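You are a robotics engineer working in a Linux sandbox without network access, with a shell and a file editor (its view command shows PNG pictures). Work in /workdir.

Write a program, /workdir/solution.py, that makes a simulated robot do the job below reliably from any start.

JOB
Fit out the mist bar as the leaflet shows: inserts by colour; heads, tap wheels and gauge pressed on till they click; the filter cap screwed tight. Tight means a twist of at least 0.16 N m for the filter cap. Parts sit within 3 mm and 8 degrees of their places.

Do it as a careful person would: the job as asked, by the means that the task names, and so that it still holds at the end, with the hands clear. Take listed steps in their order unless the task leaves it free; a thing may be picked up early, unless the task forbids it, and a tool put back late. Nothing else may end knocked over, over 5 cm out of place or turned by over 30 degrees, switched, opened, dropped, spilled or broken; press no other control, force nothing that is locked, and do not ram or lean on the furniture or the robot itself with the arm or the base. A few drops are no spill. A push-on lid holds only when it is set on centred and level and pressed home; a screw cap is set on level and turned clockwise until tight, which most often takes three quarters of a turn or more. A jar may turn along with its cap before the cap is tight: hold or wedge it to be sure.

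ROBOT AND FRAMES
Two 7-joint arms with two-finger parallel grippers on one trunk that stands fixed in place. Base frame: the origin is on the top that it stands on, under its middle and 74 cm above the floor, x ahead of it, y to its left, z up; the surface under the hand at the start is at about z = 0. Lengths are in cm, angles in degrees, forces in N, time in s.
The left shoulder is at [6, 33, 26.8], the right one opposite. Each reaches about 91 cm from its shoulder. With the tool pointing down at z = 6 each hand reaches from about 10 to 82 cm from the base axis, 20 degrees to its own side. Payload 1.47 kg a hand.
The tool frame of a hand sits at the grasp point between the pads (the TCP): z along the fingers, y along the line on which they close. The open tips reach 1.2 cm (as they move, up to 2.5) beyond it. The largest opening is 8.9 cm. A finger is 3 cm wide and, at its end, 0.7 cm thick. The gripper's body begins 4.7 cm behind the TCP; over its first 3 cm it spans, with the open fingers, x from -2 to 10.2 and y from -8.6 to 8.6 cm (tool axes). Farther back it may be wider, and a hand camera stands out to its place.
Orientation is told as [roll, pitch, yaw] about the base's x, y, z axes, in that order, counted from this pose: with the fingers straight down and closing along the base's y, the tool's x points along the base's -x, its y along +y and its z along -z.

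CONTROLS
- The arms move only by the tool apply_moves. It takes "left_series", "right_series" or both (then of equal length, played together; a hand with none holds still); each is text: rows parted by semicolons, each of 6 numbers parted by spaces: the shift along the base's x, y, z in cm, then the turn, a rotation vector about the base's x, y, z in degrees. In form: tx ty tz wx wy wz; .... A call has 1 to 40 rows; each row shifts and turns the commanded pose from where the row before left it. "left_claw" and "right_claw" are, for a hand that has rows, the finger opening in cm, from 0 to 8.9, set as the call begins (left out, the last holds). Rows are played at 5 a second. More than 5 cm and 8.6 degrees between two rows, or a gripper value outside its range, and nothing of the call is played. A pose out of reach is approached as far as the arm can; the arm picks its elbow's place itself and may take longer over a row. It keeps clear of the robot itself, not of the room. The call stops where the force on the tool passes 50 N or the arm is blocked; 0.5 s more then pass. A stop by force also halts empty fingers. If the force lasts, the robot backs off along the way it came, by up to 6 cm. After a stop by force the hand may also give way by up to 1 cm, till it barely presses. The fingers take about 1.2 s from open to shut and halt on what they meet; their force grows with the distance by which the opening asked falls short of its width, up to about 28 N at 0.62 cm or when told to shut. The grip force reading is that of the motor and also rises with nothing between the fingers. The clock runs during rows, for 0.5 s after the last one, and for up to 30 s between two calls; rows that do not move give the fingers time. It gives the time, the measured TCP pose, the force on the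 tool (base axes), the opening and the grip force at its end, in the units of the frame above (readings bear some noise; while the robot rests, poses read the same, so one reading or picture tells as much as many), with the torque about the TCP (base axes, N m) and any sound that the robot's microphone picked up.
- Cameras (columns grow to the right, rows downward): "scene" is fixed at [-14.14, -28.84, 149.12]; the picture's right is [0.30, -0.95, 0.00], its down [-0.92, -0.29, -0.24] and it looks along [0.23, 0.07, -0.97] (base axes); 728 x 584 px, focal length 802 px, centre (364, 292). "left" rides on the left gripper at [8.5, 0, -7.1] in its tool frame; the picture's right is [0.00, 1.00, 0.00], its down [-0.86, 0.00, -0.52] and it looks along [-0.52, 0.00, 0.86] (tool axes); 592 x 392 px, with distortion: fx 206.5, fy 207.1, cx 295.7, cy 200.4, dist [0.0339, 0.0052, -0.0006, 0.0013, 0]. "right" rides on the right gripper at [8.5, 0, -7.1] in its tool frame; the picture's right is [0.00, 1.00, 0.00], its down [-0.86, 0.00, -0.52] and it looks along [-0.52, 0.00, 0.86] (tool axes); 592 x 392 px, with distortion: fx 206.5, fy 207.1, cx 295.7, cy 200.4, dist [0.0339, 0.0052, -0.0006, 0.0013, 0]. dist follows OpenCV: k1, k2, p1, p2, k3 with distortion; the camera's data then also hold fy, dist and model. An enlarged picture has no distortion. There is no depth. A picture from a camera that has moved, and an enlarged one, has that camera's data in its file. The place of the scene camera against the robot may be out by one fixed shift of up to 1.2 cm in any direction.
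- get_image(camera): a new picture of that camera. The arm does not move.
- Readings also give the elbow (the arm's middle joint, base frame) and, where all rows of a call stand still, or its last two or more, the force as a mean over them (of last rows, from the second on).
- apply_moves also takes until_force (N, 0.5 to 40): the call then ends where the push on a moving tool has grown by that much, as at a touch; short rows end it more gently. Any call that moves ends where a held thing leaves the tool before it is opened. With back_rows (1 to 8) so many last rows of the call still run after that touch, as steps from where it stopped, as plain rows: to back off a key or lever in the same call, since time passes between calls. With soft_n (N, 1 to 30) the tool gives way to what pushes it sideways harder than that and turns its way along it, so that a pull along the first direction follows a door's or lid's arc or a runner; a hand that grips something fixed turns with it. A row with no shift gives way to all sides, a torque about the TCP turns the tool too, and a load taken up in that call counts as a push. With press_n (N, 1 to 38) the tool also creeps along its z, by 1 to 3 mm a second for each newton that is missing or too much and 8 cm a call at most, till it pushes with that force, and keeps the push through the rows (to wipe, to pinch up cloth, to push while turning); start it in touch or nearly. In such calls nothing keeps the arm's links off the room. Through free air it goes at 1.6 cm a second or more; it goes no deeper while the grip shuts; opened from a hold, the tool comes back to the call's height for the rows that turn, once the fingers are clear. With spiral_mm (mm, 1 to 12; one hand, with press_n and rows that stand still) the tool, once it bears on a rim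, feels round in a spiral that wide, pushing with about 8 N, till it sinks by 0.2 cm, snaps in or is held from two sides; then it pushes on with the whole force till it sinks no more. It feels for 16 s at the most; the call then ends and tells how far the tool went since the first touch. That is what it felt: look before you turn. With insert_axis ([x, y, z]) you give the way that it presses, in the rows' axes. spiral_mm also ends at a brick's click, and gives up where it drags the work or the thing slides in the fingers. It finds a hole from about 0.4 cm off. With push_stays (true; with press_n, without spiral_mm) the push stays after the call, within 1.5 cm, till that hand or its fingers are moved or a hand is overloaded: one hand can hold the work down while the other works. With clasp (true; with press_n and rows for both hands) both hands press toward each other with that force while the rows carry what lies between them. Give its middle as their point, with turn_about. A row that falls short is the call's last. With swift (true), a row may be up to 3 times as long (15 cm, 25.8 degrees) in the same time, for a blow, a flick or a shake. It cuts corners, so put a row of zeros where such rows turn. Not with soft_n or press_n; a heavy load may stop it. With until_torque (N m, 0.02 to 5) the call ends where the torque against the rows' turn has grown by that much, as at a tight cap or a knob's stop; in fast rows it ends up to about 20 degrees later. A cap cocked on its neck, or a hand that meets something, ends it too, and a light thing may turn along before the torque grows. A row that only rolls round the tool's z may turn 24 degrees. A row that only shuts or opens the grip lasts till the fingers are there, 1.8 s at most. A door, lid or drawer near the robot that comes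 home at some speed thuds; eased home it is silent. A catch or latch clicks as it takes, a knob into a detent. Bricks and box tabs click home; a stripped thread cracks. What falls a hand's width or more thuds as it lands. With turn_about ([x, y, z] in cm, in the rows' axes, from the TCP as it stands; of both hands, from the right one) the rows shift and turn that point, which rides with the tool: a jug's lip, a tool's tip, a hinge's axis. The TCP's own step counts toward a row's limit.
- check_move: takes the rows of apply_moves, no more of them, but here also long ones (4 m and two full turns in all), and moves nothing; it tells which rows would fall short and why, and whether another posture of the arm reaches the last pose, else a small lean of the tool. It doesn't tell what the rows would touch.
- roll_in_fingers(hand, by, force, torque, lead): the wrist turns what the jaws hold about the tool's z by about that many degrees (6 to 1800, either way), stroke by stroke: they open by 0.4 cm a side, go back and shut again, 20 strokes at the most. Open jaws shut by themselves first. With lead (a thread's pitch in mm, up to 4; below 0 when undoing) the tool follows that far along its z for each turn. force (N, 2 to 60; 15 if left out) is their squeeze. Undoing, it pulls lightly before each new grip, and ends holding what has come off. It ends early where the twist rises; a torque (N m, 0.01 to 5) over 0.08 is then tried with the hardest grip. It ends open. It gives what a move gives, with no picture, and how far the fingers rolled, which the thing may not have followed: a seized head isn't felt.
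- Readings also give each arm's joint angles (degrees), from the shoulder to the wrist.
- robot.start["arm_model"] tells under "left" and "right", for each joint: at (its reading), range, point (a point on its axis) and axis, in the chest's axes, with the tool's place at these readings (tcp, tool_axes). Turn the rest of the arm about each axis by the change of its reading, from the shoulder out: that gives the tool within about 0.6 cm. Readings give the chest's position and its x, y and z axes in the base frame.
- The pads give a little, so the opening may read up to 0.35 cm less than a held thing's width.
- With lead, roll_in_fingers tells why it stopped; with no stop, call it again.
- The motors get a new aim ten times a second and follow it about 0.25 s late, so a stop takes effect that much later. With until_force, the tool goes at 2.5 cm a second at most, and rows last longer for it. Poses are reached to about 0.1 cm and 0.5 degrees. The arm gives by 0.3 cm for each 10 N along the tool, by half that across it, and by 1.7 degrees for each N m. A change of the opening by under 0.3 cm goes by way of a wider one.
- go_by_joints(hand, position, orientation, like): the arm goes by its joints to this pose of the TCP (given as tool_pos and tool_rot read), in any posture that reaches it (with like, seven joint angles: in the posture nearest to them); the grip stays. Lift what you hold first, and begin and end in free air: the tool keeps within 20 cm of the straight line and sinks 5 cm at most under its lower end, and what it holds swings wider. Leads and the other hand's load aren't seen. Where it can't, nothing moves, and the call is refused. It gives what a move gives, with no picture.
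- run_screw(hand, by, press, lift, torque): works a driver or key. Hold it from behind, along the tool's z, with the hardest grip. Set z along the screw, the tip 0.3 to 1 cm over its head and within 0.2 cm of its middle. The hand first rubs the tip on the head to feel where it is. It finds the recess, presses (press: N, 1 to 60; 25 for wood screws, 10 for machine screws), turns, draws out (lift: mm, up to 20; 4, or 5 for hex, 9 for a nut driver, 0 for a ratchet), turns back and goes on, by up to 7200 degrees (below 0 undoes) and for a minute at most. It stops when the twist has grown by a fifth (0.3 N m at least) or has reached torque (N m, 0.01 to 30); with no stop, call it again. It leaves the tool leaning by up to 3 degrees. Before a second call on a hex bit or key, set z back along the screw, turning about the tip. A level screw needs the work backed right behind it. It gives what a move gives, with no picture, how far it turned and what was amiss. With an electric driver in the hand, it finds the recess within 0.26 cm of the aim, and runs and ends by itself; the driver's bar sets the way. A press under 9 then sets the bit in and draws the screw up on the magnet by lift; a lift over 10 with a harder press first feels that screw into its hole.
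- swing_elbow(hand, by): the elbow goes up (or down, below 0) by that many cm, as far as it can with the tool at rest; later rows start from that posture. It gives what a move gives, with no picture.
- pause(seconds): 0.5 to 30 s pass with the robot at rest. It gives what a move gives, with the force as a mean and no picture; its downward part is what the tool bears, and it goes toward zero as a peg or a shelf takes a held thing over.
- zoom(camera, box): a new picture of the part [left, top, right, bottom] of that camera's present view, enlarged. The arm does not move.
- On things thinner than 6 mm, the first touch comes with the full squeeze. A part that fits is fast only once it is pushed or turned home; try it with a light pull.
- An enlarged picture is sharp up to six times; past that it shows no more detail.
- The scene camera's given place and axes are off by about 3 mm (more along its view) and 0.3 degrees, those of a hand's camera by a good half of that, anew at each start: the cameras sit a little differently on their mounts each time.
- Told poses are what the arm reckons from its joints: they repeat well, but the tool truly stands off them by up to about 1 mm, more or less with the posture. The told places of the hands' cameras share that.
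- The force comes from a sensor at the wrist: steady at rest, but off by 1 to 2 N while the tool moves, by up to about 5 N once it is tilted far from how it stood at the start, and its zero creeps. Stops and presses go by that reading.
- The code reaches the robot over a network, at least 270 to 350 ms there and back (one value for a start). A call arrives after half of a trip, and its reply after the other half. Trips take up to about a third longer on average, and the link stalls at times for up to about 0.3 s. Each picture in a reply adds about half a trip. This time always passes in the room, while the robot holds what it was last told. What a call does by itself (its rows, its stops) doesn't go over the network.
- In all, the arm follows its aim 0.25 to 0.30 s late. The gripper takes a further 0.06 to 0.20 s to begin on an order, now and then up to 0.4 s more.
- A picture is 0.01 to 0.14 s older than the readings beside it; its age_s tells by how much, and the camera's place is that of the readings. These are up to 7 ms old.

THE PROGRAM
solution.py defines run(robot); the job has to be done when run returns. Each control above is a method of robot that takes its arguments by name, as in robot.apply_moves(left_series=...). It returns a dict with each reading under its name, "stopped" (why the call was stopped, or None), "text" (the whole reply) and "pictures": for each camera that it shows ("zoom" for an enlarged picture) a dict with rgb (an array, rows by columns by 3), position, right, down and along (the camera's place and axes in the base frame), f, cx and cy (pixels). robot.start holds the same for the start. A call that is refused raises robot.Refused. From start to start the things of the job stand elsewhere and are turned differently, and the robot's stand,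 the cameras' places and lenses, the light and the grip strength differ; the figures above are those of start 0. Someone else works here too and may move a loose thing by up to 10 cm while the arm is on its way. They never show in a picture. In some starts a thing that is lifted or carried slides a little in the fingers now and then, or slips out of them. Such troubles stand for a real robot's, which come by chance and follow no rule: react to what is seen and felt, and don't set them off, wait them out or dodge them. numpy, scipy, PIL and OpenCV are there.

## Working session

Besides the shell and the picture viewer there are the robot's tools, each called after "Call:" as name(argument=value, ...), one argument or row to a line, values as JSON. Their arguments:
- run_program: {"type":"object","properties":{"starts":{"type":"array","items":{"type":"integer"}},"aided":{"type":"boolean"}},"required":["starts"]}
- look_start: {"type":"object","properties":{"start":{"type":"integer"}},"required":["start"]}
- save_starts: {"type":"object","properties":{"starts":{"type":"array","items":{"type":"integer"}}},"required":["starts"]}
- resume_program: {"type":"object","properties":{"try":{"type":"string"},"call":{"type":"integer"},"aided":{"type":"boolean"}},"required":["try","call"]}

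Start 0 reads:
clock: 0.0
left_tool_pos: [38.81, 5.4, 33.11]
left_tool_rot: [0.0, 0.0, 0.0]
left_ft_force: [0.0, 0.0, 0.0]
left_moment: [0.0, 0.0, 0.0]
left_finger_gap: 8.88
left_grasp_force: 0.0
left_joint angles: [32.4, -9.9, 6.9, 110.5, 1.2, 79.3, -140.9]
left_elbow: [5.79, 32.4, 56.6]
right_tool_pos: [43.73, -36.81, 26.58]
right_tool_rot: [0.0, 0.0, 0.0]
right_ft_force: [0.0, 0.0, 0.0]
right_moment: [0.0, 0.0, 0.0]
right_finger_gap: 8.88
right_grasp_force: 0.1
right_joint angles: [-55.9, -26.7, 42.7, 129.0, 18.7, 72.2, 157.7]
right_elbow: [3.51, -23.0, 54.69]
chest position: [0.01, -0.01, 26.8]
chest axes: [[1.0, 0.0, 0.0], [0.0, 1.0, 0.0], [0.0, 0.0, 1.0]]
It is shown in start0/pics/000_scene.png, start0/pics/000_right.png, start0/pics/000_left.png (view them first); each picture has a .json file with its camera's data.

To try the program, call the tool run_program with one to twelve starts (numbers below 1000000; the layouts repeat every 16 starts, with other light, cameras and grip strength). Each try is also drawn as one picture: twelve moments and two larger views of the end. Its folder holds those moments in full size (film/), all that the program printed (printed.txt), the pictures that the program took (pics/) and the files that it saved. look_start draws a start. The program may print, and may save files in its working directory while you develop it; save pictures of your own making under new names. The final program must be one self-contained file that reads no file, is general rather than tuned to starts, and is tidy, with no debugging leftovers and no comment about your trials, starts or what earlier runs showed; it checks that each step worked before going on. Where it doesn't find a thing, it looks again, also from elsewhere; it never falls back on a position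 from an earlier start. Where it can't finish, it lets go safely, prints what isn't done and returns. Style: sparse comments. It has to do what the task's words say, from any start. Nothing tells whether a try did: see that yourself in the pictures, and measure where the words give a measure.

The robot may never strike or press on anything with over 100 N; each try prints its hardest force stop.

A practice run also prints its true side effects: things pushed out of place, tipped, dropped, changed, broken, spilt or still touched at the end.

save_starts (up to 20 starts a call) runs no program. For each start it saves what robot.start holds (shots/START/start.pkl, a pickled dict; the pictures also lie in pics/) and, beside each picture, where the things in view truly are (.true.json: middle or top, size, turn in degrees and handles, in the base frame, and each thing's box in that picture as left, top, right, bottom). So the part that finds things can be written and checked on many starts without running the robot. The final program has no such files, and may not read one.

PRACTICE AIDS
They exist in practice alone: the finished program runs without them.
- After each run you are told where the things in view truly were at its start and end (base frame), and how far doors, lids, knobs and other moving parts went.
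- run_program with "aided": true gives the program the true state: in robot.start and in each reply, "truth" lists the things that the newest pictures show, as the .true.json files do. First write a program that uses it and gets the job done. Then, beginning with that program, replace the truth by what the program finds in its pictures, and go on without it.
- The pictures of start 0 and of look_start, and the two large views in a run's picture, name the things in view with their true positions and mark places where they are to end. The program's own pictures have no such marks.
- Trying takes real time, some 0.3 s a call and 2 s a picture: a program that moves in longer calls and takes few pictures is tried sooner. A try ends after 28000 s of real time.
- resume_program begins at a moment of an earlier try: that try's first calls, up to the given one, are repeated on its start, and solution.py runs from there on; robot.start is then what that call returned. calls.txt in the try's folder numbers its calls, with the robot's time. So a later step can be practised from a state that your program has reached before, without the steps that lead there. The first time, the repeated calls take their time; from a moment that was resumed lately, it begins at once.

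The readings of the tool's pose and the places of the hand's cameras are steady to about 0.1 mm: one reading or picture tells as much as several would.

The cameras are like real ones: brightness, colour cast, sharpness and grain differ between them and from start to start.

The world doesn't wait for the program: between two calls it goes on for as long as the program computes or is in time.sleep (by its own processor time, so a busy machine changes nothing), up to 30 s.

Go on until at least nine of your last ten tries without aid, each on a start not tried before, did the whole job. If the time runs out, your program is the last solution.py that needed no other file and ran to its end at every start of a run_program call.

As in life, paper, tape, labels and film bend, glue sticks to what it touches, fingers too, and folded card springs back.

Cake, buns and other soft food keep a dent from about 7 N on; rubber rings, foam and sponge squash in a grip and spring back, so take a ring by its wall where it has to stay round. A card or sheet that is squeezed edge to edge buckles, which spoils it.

```bash
cd /workdir; ls -laR . | head -50; cat start0/pics/*.json; nproc; free -g; python3 -c "import cv2, scipy, numpy; print(cv2.__version__, scipy.__version__, numpy.__version__)"
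```

```text
.:
total 16
drwxr-xr-x  4 agent agent 4096 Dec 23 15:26 .
drwxr-xr-x 22 root  root  4096 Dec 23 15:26 ..
drwxr-xr-x  2 agent agent 4096 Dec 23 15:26 pics
drwxr-xr-x  3 agent agent 4096 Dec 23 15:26 start0

./pics:
total 8
drwxr-xr-x 2 agent agent 4096 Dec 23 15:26 .
drwxr-xr-x 4 agent agent 4096 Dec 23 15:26 ..

./start0:
total 12
drwxr-xr-x 3 agent agent 4096 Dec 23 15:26 .
drwxr-xr-x 4 agent agent 4096 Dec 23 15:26 ..
drwxr-xr-x 2 agent agent 4096 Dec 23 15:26 pics

./start0/pics:
total 1328
drwxr-xr-x 2 agent agent   4096 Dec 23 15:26 .
drwxr-xr-x 3 agent agent   4096 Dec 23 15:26 ..
-rw-r--r-- 1 agent agent    269 Jan  1  1970 000_left.json
-rw-r--r-- 1 agent agent 327798 Jan  1  1970 000_left.png
-rw-r--r-- 1 agent agent    268 Jan  1  1970 000_right.json
-rw-r--r-- 1 agent agent 314459 Jan  1  1970 000_right.png
-rw-r--r-- 1 agent agent    197 Jan  1  1970 000_scene.json
-rw-r--r-- 1 agent agent 691568 Jan  1  1970 000_scene.png
{"position": [30.2, 5.41, 40.12], "right": [-0.0003, 1.0, 0.0017], "down": [0.8558, -0.0006, 0.5173], "along": [0.5173, 0.0016, -0.8558], "f": 206.5, "cx": 295.7, "cy": 200.4, "fy": 207.1, "dist": [0.0339, 0.0052, -0.0006, 0.0013, 0], "model": "radial", "age_s": 0.044}{"position": [35.34, -36.73, 33.65], "right": [0.0008, 1.0, 0.002], "down": [0.8554, -0.0016, 0.518], "along": [0.518, 0.0014, -0.8554], "f": 206.5, "cx": 295.7, "cy": 200.4, "fy": 207.1, "dist": [0.0339, 0.0052, -0.0006, 0.0013, 0], "model": "radial", "age_s": 0.037}{"position": [-14.14, -28.84, 149.12], "right": [0.3027, -0.9531, 0.0], "down": [-0.9244, -0.2936, -0.2434], "along": [0.232, 0.0737, -0.9699], "f": 802.3, "cx": 364.0, "cy": 292.0, "age_s": 0.039}2
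               total        used        free      shared  buff/cache   available
Mem:               3           0           3           0           0           3
Swap:              0           0           0
4.12.0 1.16.1 2.3.5
```

View /workdir/start0/pics/000_scene.png

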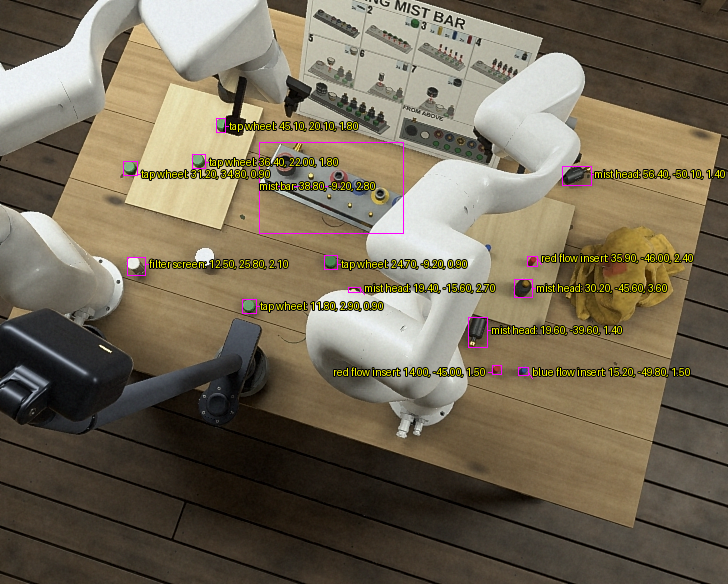

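View /workdir/start0/pics/000_right.png

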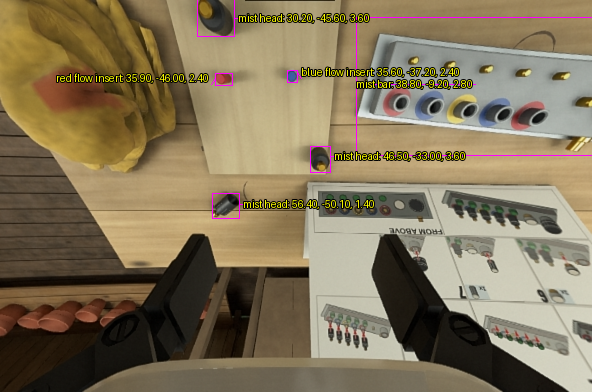

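View /workdir/start0/pics/000_left.png

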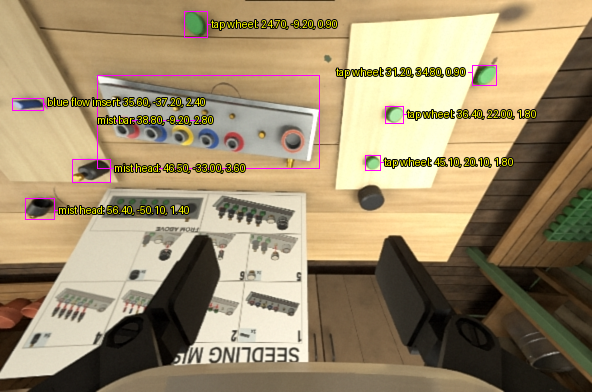

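Call:
save_starts(
  starts=[0,1,2,3,4,5,6,7,8,9,10,11,12,13,14,15],
)

```text
shots/0: start.pkl, pics/000_scene.true.json, pics/000_right.true.json, pics/000_left.true.json
shots/1: start.pkl, pics/000_scene.true.json, pics/000_right.true.json, pics/000_left.true.json
shots/2: start.pkl, pics/000_scene.true.json, pics/000_right.true.json, pics/000_left.true.json
shots/3: start.pkl, pics/000_scene.true.json, pics/000_right.true.json, pics/000_left.true.json
shots/4: start.pkl, pics/000_scene.true.json, pics/000_right.true.json, pics/000_left.true.json
shots/5: start.pkl, pics/000_scene.true.json, pics/000_right.true.json, pics/000_left.true.json
shots/6: start.pkl, pics/000_scene.true.json, pics/000_right.true.json, pics/000_left.true.json
shots/7: start.pkl, pics/000_scene.true.json, pics/000_right.true.json, pics/000_left.true.json
shots/8: start.pkl, pics/000_scene.true.json, pics/000_right.true.json, pics/000_left.true.json
shots/9: start.pkl, pics/000_scene.true.json, pics/000_right.true.json, pics/000_left.true.json
shots/10: start.pkl, pics/000_scene.true.json, pics/000_right.true.json, pics/000_left.true.json
shots/11: start.pkl, pics/000_scene.true.json, pics/000_right.true.json, pics/000_left.true.json
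shots/12: start.pkl, pics/000_scene.true.json, pics/000_right.true.json, pics/000_left.true.json
shots/13: start.pkl, pics/000_scene.true.json, pics/000_right.true.json, pics/000_left.true.json
shots/14: start.pkl, pics/000_scene.true.json, pics/000_right.true.json, pics/000_left.true.json
shots/15: start.pkl, pics/000_scene.true.json, pics/000_right.true.json, pics/000_left.true.json
```

```bash
cd /workdir; ls shots/0 shots/0/pics; cat shots/0/pics/000_scene.true.json; echo; cat shots/0/pics/000_left.true.json; echo; python3 -c "
import pickle
d=pickle.load(open('shots/0/start.pkl','rb'))
for k,v in d.items():
    if k=='pictures':
        for c,p in v.items(): print(c,{a:(b.shape if hasattr(b,'shape') else b) for a,b in p.items()})
    else: print(k,repr(v))
"
```

```text
shots/0:
pics
start.pkl

shots/0/pics:
000_left.json
000_left.png
000_left.true.json
000_right.json
000_right.png
000_right.true.json
000_scene.json
000_scene.png
000_scene.true.json
{"time_s": 0.0, "things": [{"name": "mist bar", "centre": [38.8, -9.2, 2.8], "size": [36.0, 10.8, 5.6], "yaw": -97.0, "tilt": 0, "foot_top_z": [0.0, 5.6], "box": [259, 142, 403, 233]}, {"name": "red flow insert", "centre": [14.0, -45.0, 1.5], "size": [1.2, 1.2, 3.0], "yaw": 55.0, "tilt": 0, "foot_top_z": [0.0, 3.0], "box": [492, 365, 501, 374]}, {"name": "blue flow insert", "centre": [35.6, -37.2, 2.4], "size": [1.2, 1.2, 3.0], "yaw": -95.0, "tilt": 0, "foot_top_z": [0.9, 3.9]}, {"name": "blue flow insert", "centre": [15.2, -49.8, 1.5], "size": [1.2, 1.2, 3.0], "yaw": 44.0, "tilt": 0, "foot_top_z": [0.0, 3.0], "box": [518, 367, 528, 375]}, {"name": "red flow insert", "centre": [35.9, -46.0, 2.4], "size": [1.2, 1.2, 3.0], "yaw": -55.0, "tilt": 0, "foot_top_z": [0.9, 3.9], "box": [527, 256, 537, 266]}, {"name": "filter screen",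 "centre": [12.5, 25.8, 2.1], "size": [2.4, 2.4, 4.2], "yaw": 40.0, "tilt": 0, "foot_top_z": [0.0, 4.2], "box": [127, 257, 145, 275]}, {"name": "mist head", "centre": [56.4, -50.1, 1.4], "size": [2.8, 2.8, 5.4], "yaw": -140.0, "tilt": 90, "foot_top_z": [-0.4, 3.2], "box": [562, 166, 591, 185]}, {"name": "tap wheel", "centre": [31.2, 34.8, 0.9], "size": [2.4, 2.4, 1.7], "yaw": -14.0, "tilt": 0, "foot_top_z": [0.0, 1.7], "box": [123, 161, 137, 175]}, {"name": "mist head", "centre": [46.5, -33.0, 3.6], "size": [2.8, 2.8, 5.4], "yaw": -150.0, "tilt": 0, "foot_top_z": [0.9, 6.3]}, {"name": "tap wheel", "centre": [36.4, 22.0, 1.8], "size": [2.4, 2.4, 1.7], "yaw": 41.0, "tilt": 0, "foot_top_z": [0.9, 2.6], "box": [192, 154, 205, 168]}, {"name": "mist head", "centre": [30.2, -45.6, 3.6], "size": [2.8, 2.8, 5.4], "yaw": -17.0, "tilt": 0, "foot_top_z": [0.9, 6.3], "box": [514, 279, 532, 297]}, {"name": "tap wheel", "centre": [24.7, -9.2, 0.9], "size": [2.4, 2.4, 1.7], "yaw": -120.0, "tilt": 0, "foot_top_z": [0.0, 1.7], "box": [324, 255, 337, 269]}, {"name": "mist head", "centre": [19.4, -15.6, 2.7], "size": [2.8, 2.8, 5.4], "yaw": 15.0, "tilt": 0, "foot_top_z": [0.0, 5.4], "box": [348, 287, 360, 292]}, {"name": "tap wheel", "centre": [45.1, 20.1, 1.8], "size": [2.4, 2.4, 1.7], "yaw": -22.0, "tilt": 0, "foot_top_z": [0.9, 2.6], "box": [216, 118, 225, 132]}, {"name": "mist head", "centre": [19.6, -39.6, 1.4], "size": [2.8, 2.8, 5.4], "yaw": 88.0, "tilt": 90, "foot_top_z": [-0.3, 3.0], "box": [468, 317, 487, 347]}, {"name": "tap wheel", "centre": [11.8, 2.9, 0.9], "size": [2.4, 2.4, 1.7], "yaw": -175.0, "tilt": 0, "foot_top_z": [0.0, 1.7], "box": [242, 299, 256, 313]}]}
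{"time_s": 0.0, "things": [{"name": "mist bar", "centre": [38.8, -9.2, 2.8], "size": [36.0, 10.8, 5.6], "yaw": -97.0, "tilt": 0, "foot_top_z": [0.0, 5.6], "box": [97, 75, 319, 168]}, {"name": "red flow insert", "centre": [14.0, -45.0, 1.5], "size": [1.2, 1.2, 3.0], "yaw": 55.0, "tilt": 0, "foot_top_z": [0.0, 3.0]}, {"name": "blue flow insert", "centre": [35.6, -37.2, 2.4], "size": [1.2, 1.2, 3.0], "yaw": -95.0, "tilt": 0, "foot_top_z": [0.9, 3.9], "box": [12, 98, 43, 110]}, {"name": "blue flow insert", "centre": [15.2, -49.8, 1.5], "size": [1.2, 1.2, 3.0], "yaw": 44.0, "tilt": 0, "foot_top_z": [0.0, 3.0]}, {"name": "red flow insert", "centre": [35.9, -46.0, 2.4], "size": [1.2, 1.2, 3.0], "yaw": -55.0, "tilt": 0, "foot_top_z": [0.9, 3.9]}, {"name": "filter screen", "centre": [12.5, 25.8, 2.1], "size": [2.4, 2.4, 4.2], "yaw": 40.0, "tilt": 0, "foot_top_z": [0.0, 4.2]}, {"name": "mist head", "centre": [56.4, -50.1, 1.4], "size": [2.8, 2.8, 5.4], "yaw": -140.0, "tilt": 90, "foot_top_z": [-0.4, 3.2], "box": [25, 198, 54, 219]}, {"name": "tap wheel", "centre": [31.2, 34.8, 0.9], "size": [2.4, 2.4, 1.7], "yaw": -14.0, "tilt": 0, "foot_top_z": [0.0, 1.7], "box": [472, 65, 496, 85]}, {"name": "mist head", "centre": [46.5, -33.0, 3.6], "size": [2.8, 2.8, 5.4], "yaw": -150.0, "tilt": 0, "foot_top_z": [0.9, 6.3], "box": [72, 159, 110, 182]}, {"name": "tap wheel", "centre": [36.4, 22.0, 1.8], "size": [2.4, 2.4, 1.7], "yaw": 41.0, "tilt": 0, "foot_top_z": [0.9, 2.6], "box": [385, 106, 403, 123]}, {"name": "mist head", "centre": [30.2, -45.6, 3.6], "size": [2.8, 2.8, 5.4], "yaw": -17.0, "tilt": 0, "foot_top_z": [0.9, 6.3]}, {"name": "tap wheel", "centre": [24.7, -9.2, 0.9], "size": [2.4, 2.4, 1.7], "yaw": -120.0, "tilt": 0, "foot_top_z": [0.0, 1.7], "box": [184, 11, 207, 37]}, {"name":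 "mist head", "centre": [19.4, -15.6, 2.7], "size": [2.8, 2.8, 5.4], "yaw": 15.0, "tilt": 0, "foot_top_z": [0.0, 5.4]}, {"name": "tap wheel", "centre": [45.1, 20.1, 1.8], "size": [2.4, 2.4, 1.7], "yaw": -22.0, "tilt": 0, "foot_top_z": [0.9, 2.6], "box": [365, 155, 380, 170]}, {"name": "mist head", "centre": [19.6, -39.6, 1.4], "size": [2.8, 2.8, 5.4], "yaw": 88.0, "tilt": 90, "foot_top_z": [-0.3, 3.0]}, {"name": "tap wheel", "centre": [11.8, 2.9, 0.9], "size": [2.4, 2.4, 1.7], "yaw": -175.0, "tilt": 0, "foot_top_z": [0.0, 1.7]}]}
stopped None
text 'clock: 0.0\nleft_tool_pos: [38.81, 5.4, 33.11]\nleft_tool_rot: [0.0, 0.0, 0.0]\nleft_ft_force: [0.0, 0.0, 0.0]\nleft_moment: [0.0, 0.0, 0.0]\nleft_finger_gap: 8.88\nleft_grasp_force: 0.0\nleft_joint angles: [32.4, -9.9, 6.9, 110.5, 1.2, 79.3, -140.9]\nleft_elbow: [5.79, 32.4, 56.6]\nright_tool_pos: [43.73, -36.81, 26.58]\nright_tool_rot: [0.0, 0.0, 0.0]\nright_ft_force: [0.0, 0.0, 0.0]\nright_moment: [0.0, 0.0, 0.0]\nright_finger_gap: 8.88\nright_grasp_force: 0.1\nright_joint angles: [-55.9, -26.7, 42.7, 129.0, 18.7, 72.2, 157.7]\nright_elbow: [3.51, -23.0, 54.69]\nchest position: [0.01, -0.01, 26.8]\nchest axes: [[1.0, 0.0, 0.0], [0.0, 1.0, 0.0], [0.0, 0.0, 1.0]]'
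clock 0.0
left_tool_pos [38.81, 5.4, 33.11]
left_tool_rot [0.0, 0.0, 0.0]
left_ft_force [0.0, 0.0, 0.0]
left_moment [0.0, 0.0, 0.0]
left_finger_gap 8.88
left_grasp_force 0.0
left_joint angles [32.4, -9.9, 6.9, 110.5, 1.2, 79.3, -140.9]
left_elbow [5.79, 32.4, 56.6]
right_tool_pos [43.73, -36.81, 26.58]
right_tool_rot [0.0, 0.0, 0.0]
right_ft_force [0.0, 0.0, 0.0]
right_moment [0.0, 0.0, 0.0]
right_finger_gap 8.88
right_grasp_force 0.1
right_joint angles [-55.9, -26.7, 42.7, 129.0, 18.7, 72.2, 157.7]
right_elbow [3.51, -23.0, 54.69]
chest position [0.01, -0.01, 26.8]
chest axes [[1.0, 0.0, 0.0], [0.0, 1.0, 0.0], [0.0, 0.0, 1.0]]
scene {'position': (3,), 'right': (3,), 'down': (3,), 'along': (3,), 'f': 802.3, 'cx': 364.0, 'cy': 292.0, 'age_s': 0.039, 'rgb': (584, 728, 3)}
right {'position': (3,), 'right': (3,), 'down': (3,), 'along': (3,), 'f': 206.5, 'cx': 295.7, 'cy': 200.4, 'fy': 207.1, 'dist': (5,), 'model': 'radial', 'age_s': 0.037, 'rgb': (392, 592, 3)}
left {'position': (3,), 'right': (3,), 'down': (3,), 'along': (3,), 'f': 206.5, 'cx': 295.7, 'cy': 200.4, 'fy': 207.1, 'dist': (5,), 'model': 'radial', 'age_s': 0.044, 'rgb': (392, 592, 3)}
arm_model {'left': {'at': [32.44, -9.87, 6.91, 110.55, 1.23, 79.25, -140.93], 'range': [[-175.0, 175.0], [-116.0, 118.0], [-175.0, 175.0], [-3.0, 181.0], [-175.0, 175.0], [-95.0, 178.0], [-175.0, 175.0]], 'point': [[6.0, 33.0, 0.0], [6.0, 33.0, 0.0], [1.76, 35.69, 28.87], [5.75, 32.41, 29.76], [32.91, 10.18, 30.99], [32.91, 10.18, 30.99], [38.82, 5.39, 21.29]], 'axis': [[0.0, 0.0, -1.0], [0.5365, 0.8439, 0.0], [0.1447, -0.092, -0.9852], [0.6326, 0.7742, 0.0206], [-0.7632, 0.6187, 0.1864], [0.6297, 0.7769, -0.0004], [0.0002, 0.0003, 1.0]], 'slides': [False, False, False, False, False, False, False], 'tcp': [38.81, 5.39, 6.31], 'tool_axes':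 [[-1.0, -0.0008, 0.0002], [-0.0008, 1.0, -0.0003], [-0.0002, -0.0003, -1.0]]}, 'right': {'at': [-55.9, -26.72, 42.65, 128.97, 18.66, 72.24, 157.69], 'range': [[-175.0, 175.0], [-116.0, 118.0], [-175.0, 175.0], [-3.0, 181.0], [-175.0, 175.0], [-95.0, 178.0], [-175.0, 175.0]], 'point': [[6.0, -33.0, 0.0], [6.0, -33.0, 0.0], [-1.39, -22.09, 26.17], [3.49, -22.95, 27.91], [36.68, -33.9, 24.47], [36.68, -33.9, 24.47], [43.71, -36.79, 14.77]], 'axis': [[0.0, 0.0, 1.0], [0.8281, 0.5606, 0.0], [-0.2521, 0.3724, 0.8932], [0.2698, 0.9135, -0.3047], [0.881, -0.3618, -0.3047], [0.3799, 0.925, 0.0001], [0.0003, 0.0, -1.0]], 'slides': [False, False, False, False, False, False, False], 'tcp': [43.72, -36.79, -0.21], 'tool_axes': [[-1.0, 0.0003, -0.0003], [0.0003, 1.0, 0.0], [0.0003, 0.0, -1.0]]}}
```

View /workdir/shots/0/pics/000_scene.png

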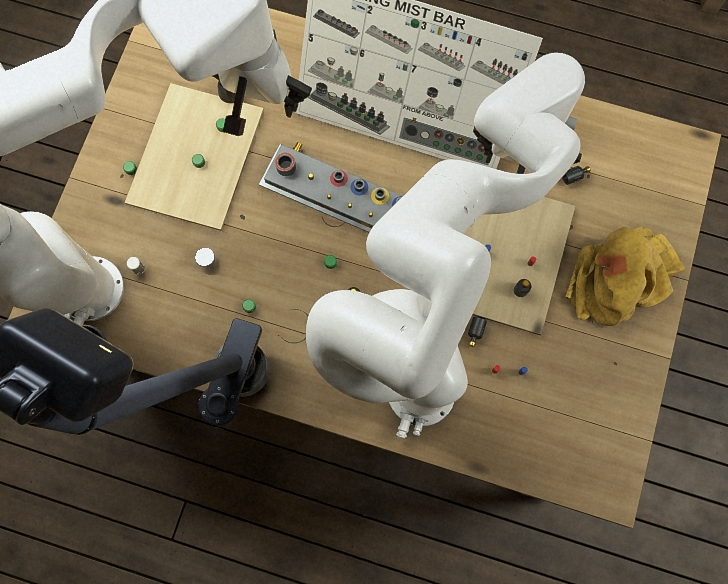

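```bash
cd /workdir; python3 -c "
import cv2, numpy as np
for k in range(2):
    ims=[cv2.imread(f'shots/{i}/pics/000_scene.png') for i in range(k*6+1,k*6+7)]
    m=np.vstack([np.hstack(ims[:3]),np.hstack(ims[3:])])
    cv2.imwrite(f'/tmp/m{k}.png',m)
"
python3 -c "
import json
for i in range(16):
    t=json.load(open(f'/workdir/shots/{i}/pics/000_scene.true.json'))['things']
    from collections import Counter
    print(i,dict(Counter((x['name']+('*' if x['tilt']>10 else '')) for x in t)), [(x['centre'],x['yaw'],x['size']) for x in t if x['name']=='mist bar'])
"
```

```text
0 {'mist bar': 1, 'red flow insert': 2, 'blue flow insert': 2, 'filter screen': 1, 'mist head*': 2, 'tap wheel': 5, 'mist head': 3} [([38.8, -9.2, 2.8], -97.0, [36.0, 10.8, 5.6])]
1 {'mist bar': 1, 'red flow insert': 2, 'blue flow insert': 2, 'yellow flow insert*': 1, 'filter screen': 1, 'mist head': 5, 'tap wheel': 4} [([38.9, 19.1, 2.8], -87.0, [36.0, 10.8, 5.6])]
2 {'mist bar': 1, 'blue flow insert': 2, 'red flow insert': 1, 'filter screen': 1, 'mist head': 4, 'tap wheel': 5, 'filter cap': 1, 'pressure gauge': 1} [([42.8, 8.2, 2.8], -91.0, [36.0, 10.8, 5.6])]
3 {'mist bar': 1, 'red flow insert': 2, 'blue flow insert': 2, 'yellow flow insert': 1, 'filter screen': 1, 'mist head*': 1, 'tap wheel': 4, 'mist head': 4} [([40.0, 5.0, 2.8], -90.0, [36.0, 10.8, 5.6])]
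4 {'mist bar': 1, 'red flow insert': 2, 'blue flow insert': 2, 'yellow flow insert': 1, 'filter screen': 1, 'mist head': 4, 'tap wheel*': 1, 'tap wheel': 3, 'mist head*': 1} [([41.2, 19.7, 2.8], -86.0, [36.0, 10.8, 5.6])]
5 {'mist bar': 1, 'red flow insert': 2, 'blue flow insert': 2, 'yellow flow insert': 1, 'filter screen': 1, 'mist head': 5, 'tap wheel': 3, 'filter cap': 1} [([42.2, -8.9, 2.8], -85.0, [36.0, 10.8, 5.6])]
6 {'mist bar': 1, 'red flow insert': 2, 'blue flow insert': 2, 'yellow flow insert': 1, 'filter screen': 1, 'mist head': 5, 'tap wheel*': 1, 'tap wheel': 3} [([40.0, -10.0, 2.8], -90.0, [36.0, 10.8, 5.6])]
7 {'mist bar': 1, 'red flow insert': 2, 'blue flow insert': 2, 'yellow flow insert': 1, 'filter screen': 1, 'mist head': 5, 'tap wheel': 3, 'tap wheel*': 1} [([43.1, 4.7, 2.8], -94.0, [36.0, 10.8, 5.6])]
8 {'mist bar': 1, 'red flow insert': 2, 'blue flow insert': 2, 'yellow flow insert': 1, 'filter screen': 1, 'mist head': 5, 'tap wheel': 4} [([41.8, 0.5, 2.8], -89.0, [36.0, 10.8, 5.6])]
9 {'mist bar': 1, 'red flow insert': 2, 'blue flow insert': 2, 'yellow flow insert': 1, 'filter screen': 1, 'mist head': 4, 'tap wheel': 5} [([41.4, 0.8, 2.8], -95.0, [36.0, 10.8, 5.6])]
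10 {'mist bar': 1, 'red flow insert': 2, 'blue flow insert': 2, 'yellow flow insert': 1, 'filter screen': 1, 'mist head': 5, 'tap wheel': 4} [([36.4, -3.9, 2.8], -89.0, [36.0, 10.8, 5.6])]
11 {'mist bar': 1, 'red flow insert*': 1, 'blue flow insert': 1, 'yellow flow insert': 1, 'red flow insert': 1, 'filter screen': 1, 'mist head': 4, 'tap wheel': 4, 'mist head*': 1, 'tap wheel*': 1} [([40.0, 10.0, 2.8], -90.0, [36.0, 10.8, 5.6])]
12 {'mist bar': 1, 'blue flow insert': 2, 'yellow flow insert': 1, 'red flow insert': 1, 'filter screen': 1, 'mist head': 5, 'tap wheel': 5} [([39.3, 9.5, 2.8], -86.0, [36.0, 10.8, 5.6])]
13 {'mist bar': 1, 'red flow insert': 2, 'blue flow insert': 2, 'yellow flow insert': 1, 'filter screen': 1, 'mist head*': 1, 'tap wheel*': 1, 'mist head': 4, 'tap wheel': 3} [([42.3, 10.4, 2.8], -95.0, [36.0, 10.8, 5.6])]
14 {'mist bar': 1, 'red flow insert': 2, 'blue flow insert': 2, 'filter screen': 1, 'mist head': 3, 'tap wheel': 5, 'mist head*': 2} [([42.0, -4.7, 2.8], -86.0, [36.0, 10.8, 5.6])]
15 {'mist bar': 1, 'red flow insert': 2, 'blue flow insert': 2, 'yellow flow insert': 1, 'filter screen': 1, 'mist head': 4, 'tap wheel': 4, 'mist head*': 1} [([38.1, -11.1, 2.8], -84.0, [36.0, 10.8, 5.6])]
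```

View /tmp/m0.png

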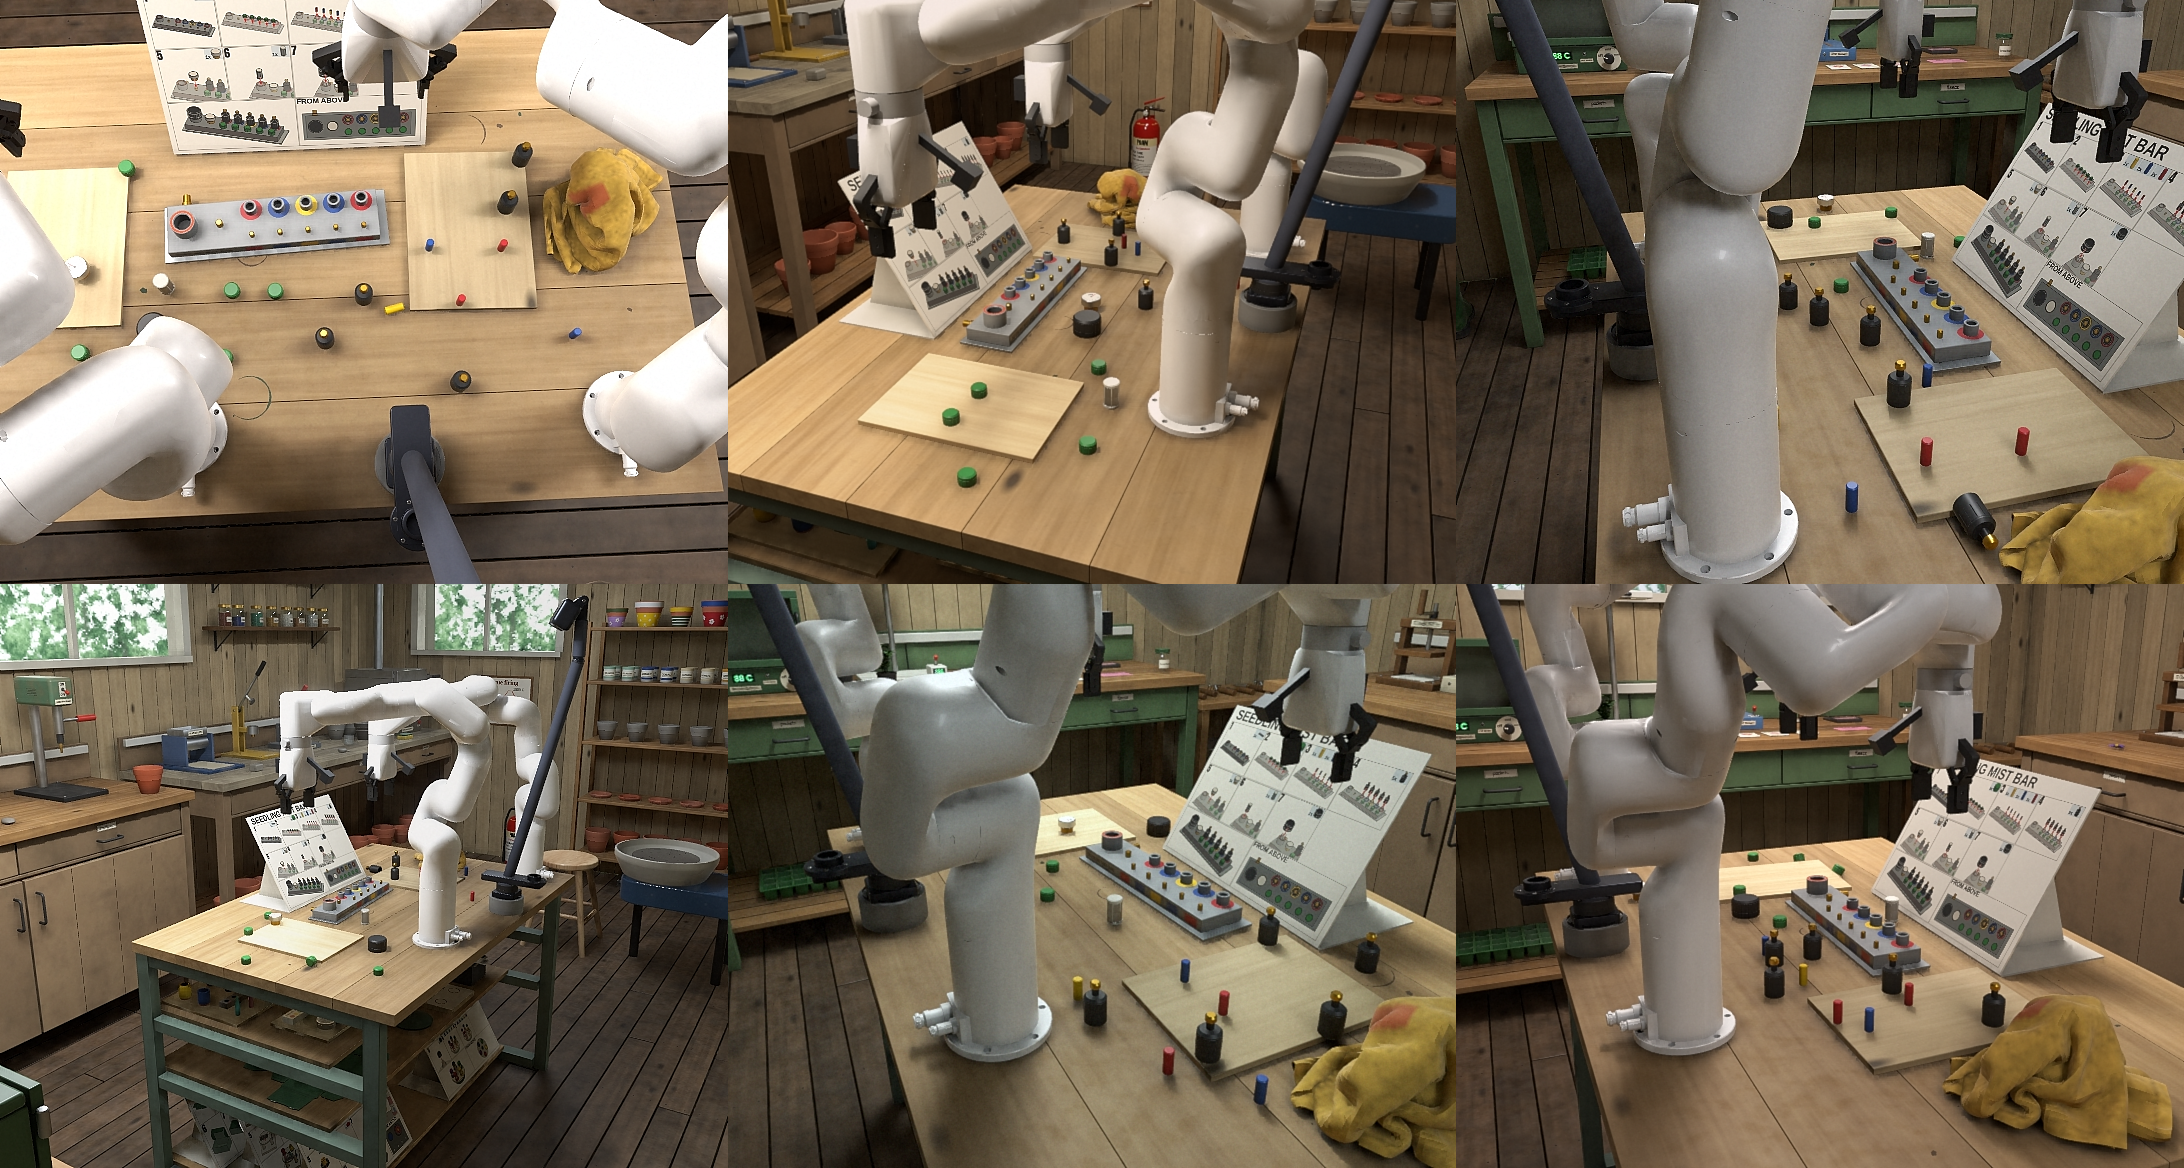

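View /tmp/m1.png

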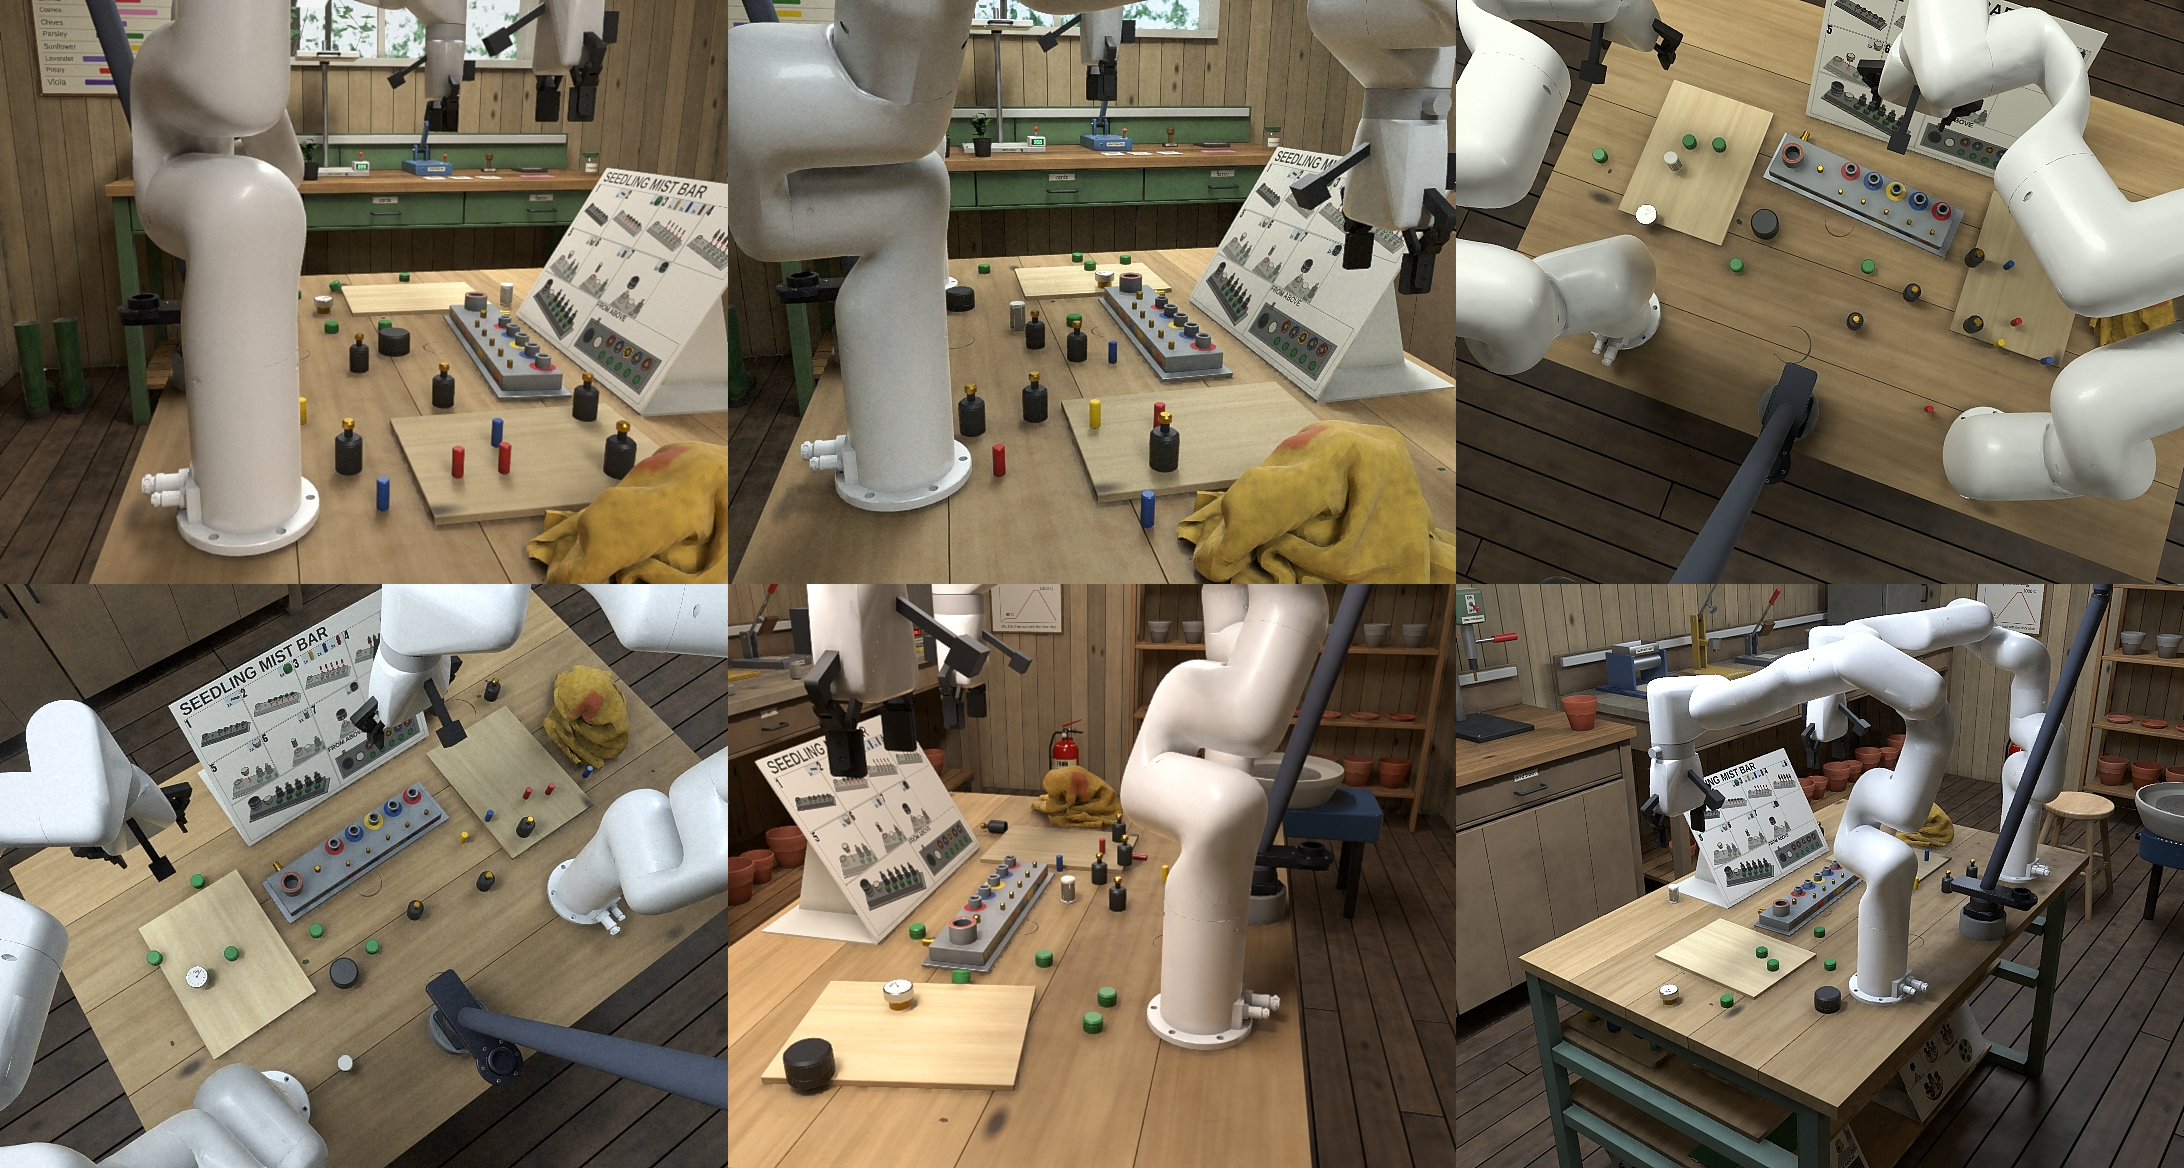

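Call:
look_start(
  start=1,
)

```text
clock: 0.0
left_tool_pos: [36.9, 50.2, 33.81]
left_tool_rot: [-0.1, 0.0, 0.0]
left_ft_force: [0.0, 0.0, 0.0]
left_moment: [0.0, 0.0, 0.0]
left_finger_gap: 8.87
left_grasp_force: 0.0
left_joint angles: [-51.0, -25.5, 17.1, 122.2, 7.4, 82.5, 143.6]
left_elbow: [2.1, 25.7, 55.39]
right_tool_pos: [46.23, 2.03, 27.7]
right_tool_rot: [0.0, 0.0, 0.0]
right_ft_force: [0.0, 0.0, 0.0]
right_moment: [0.0, 0.0, 0.0]
right_finger_gap: 8.87
right_grasp_force: 0.1
right_joint angles: [33.1, 11.0, 8.9, 95.4, -1.8, 73.7, -137.7]
right_elbow: [14.5, -26.49, 54.6]
chest position: [0.02, -0.01, 26.81]
chest axes: [[1.0, 0.0, 0.0], [0.0, 1.0, 0.0], [0.0, 0.0, 1.0]]
pictures: runs/002_start1/pics/000_scene.png, runs/002_start1/pics/000_right.png, runs/002_start1/pics/000_left.png
```

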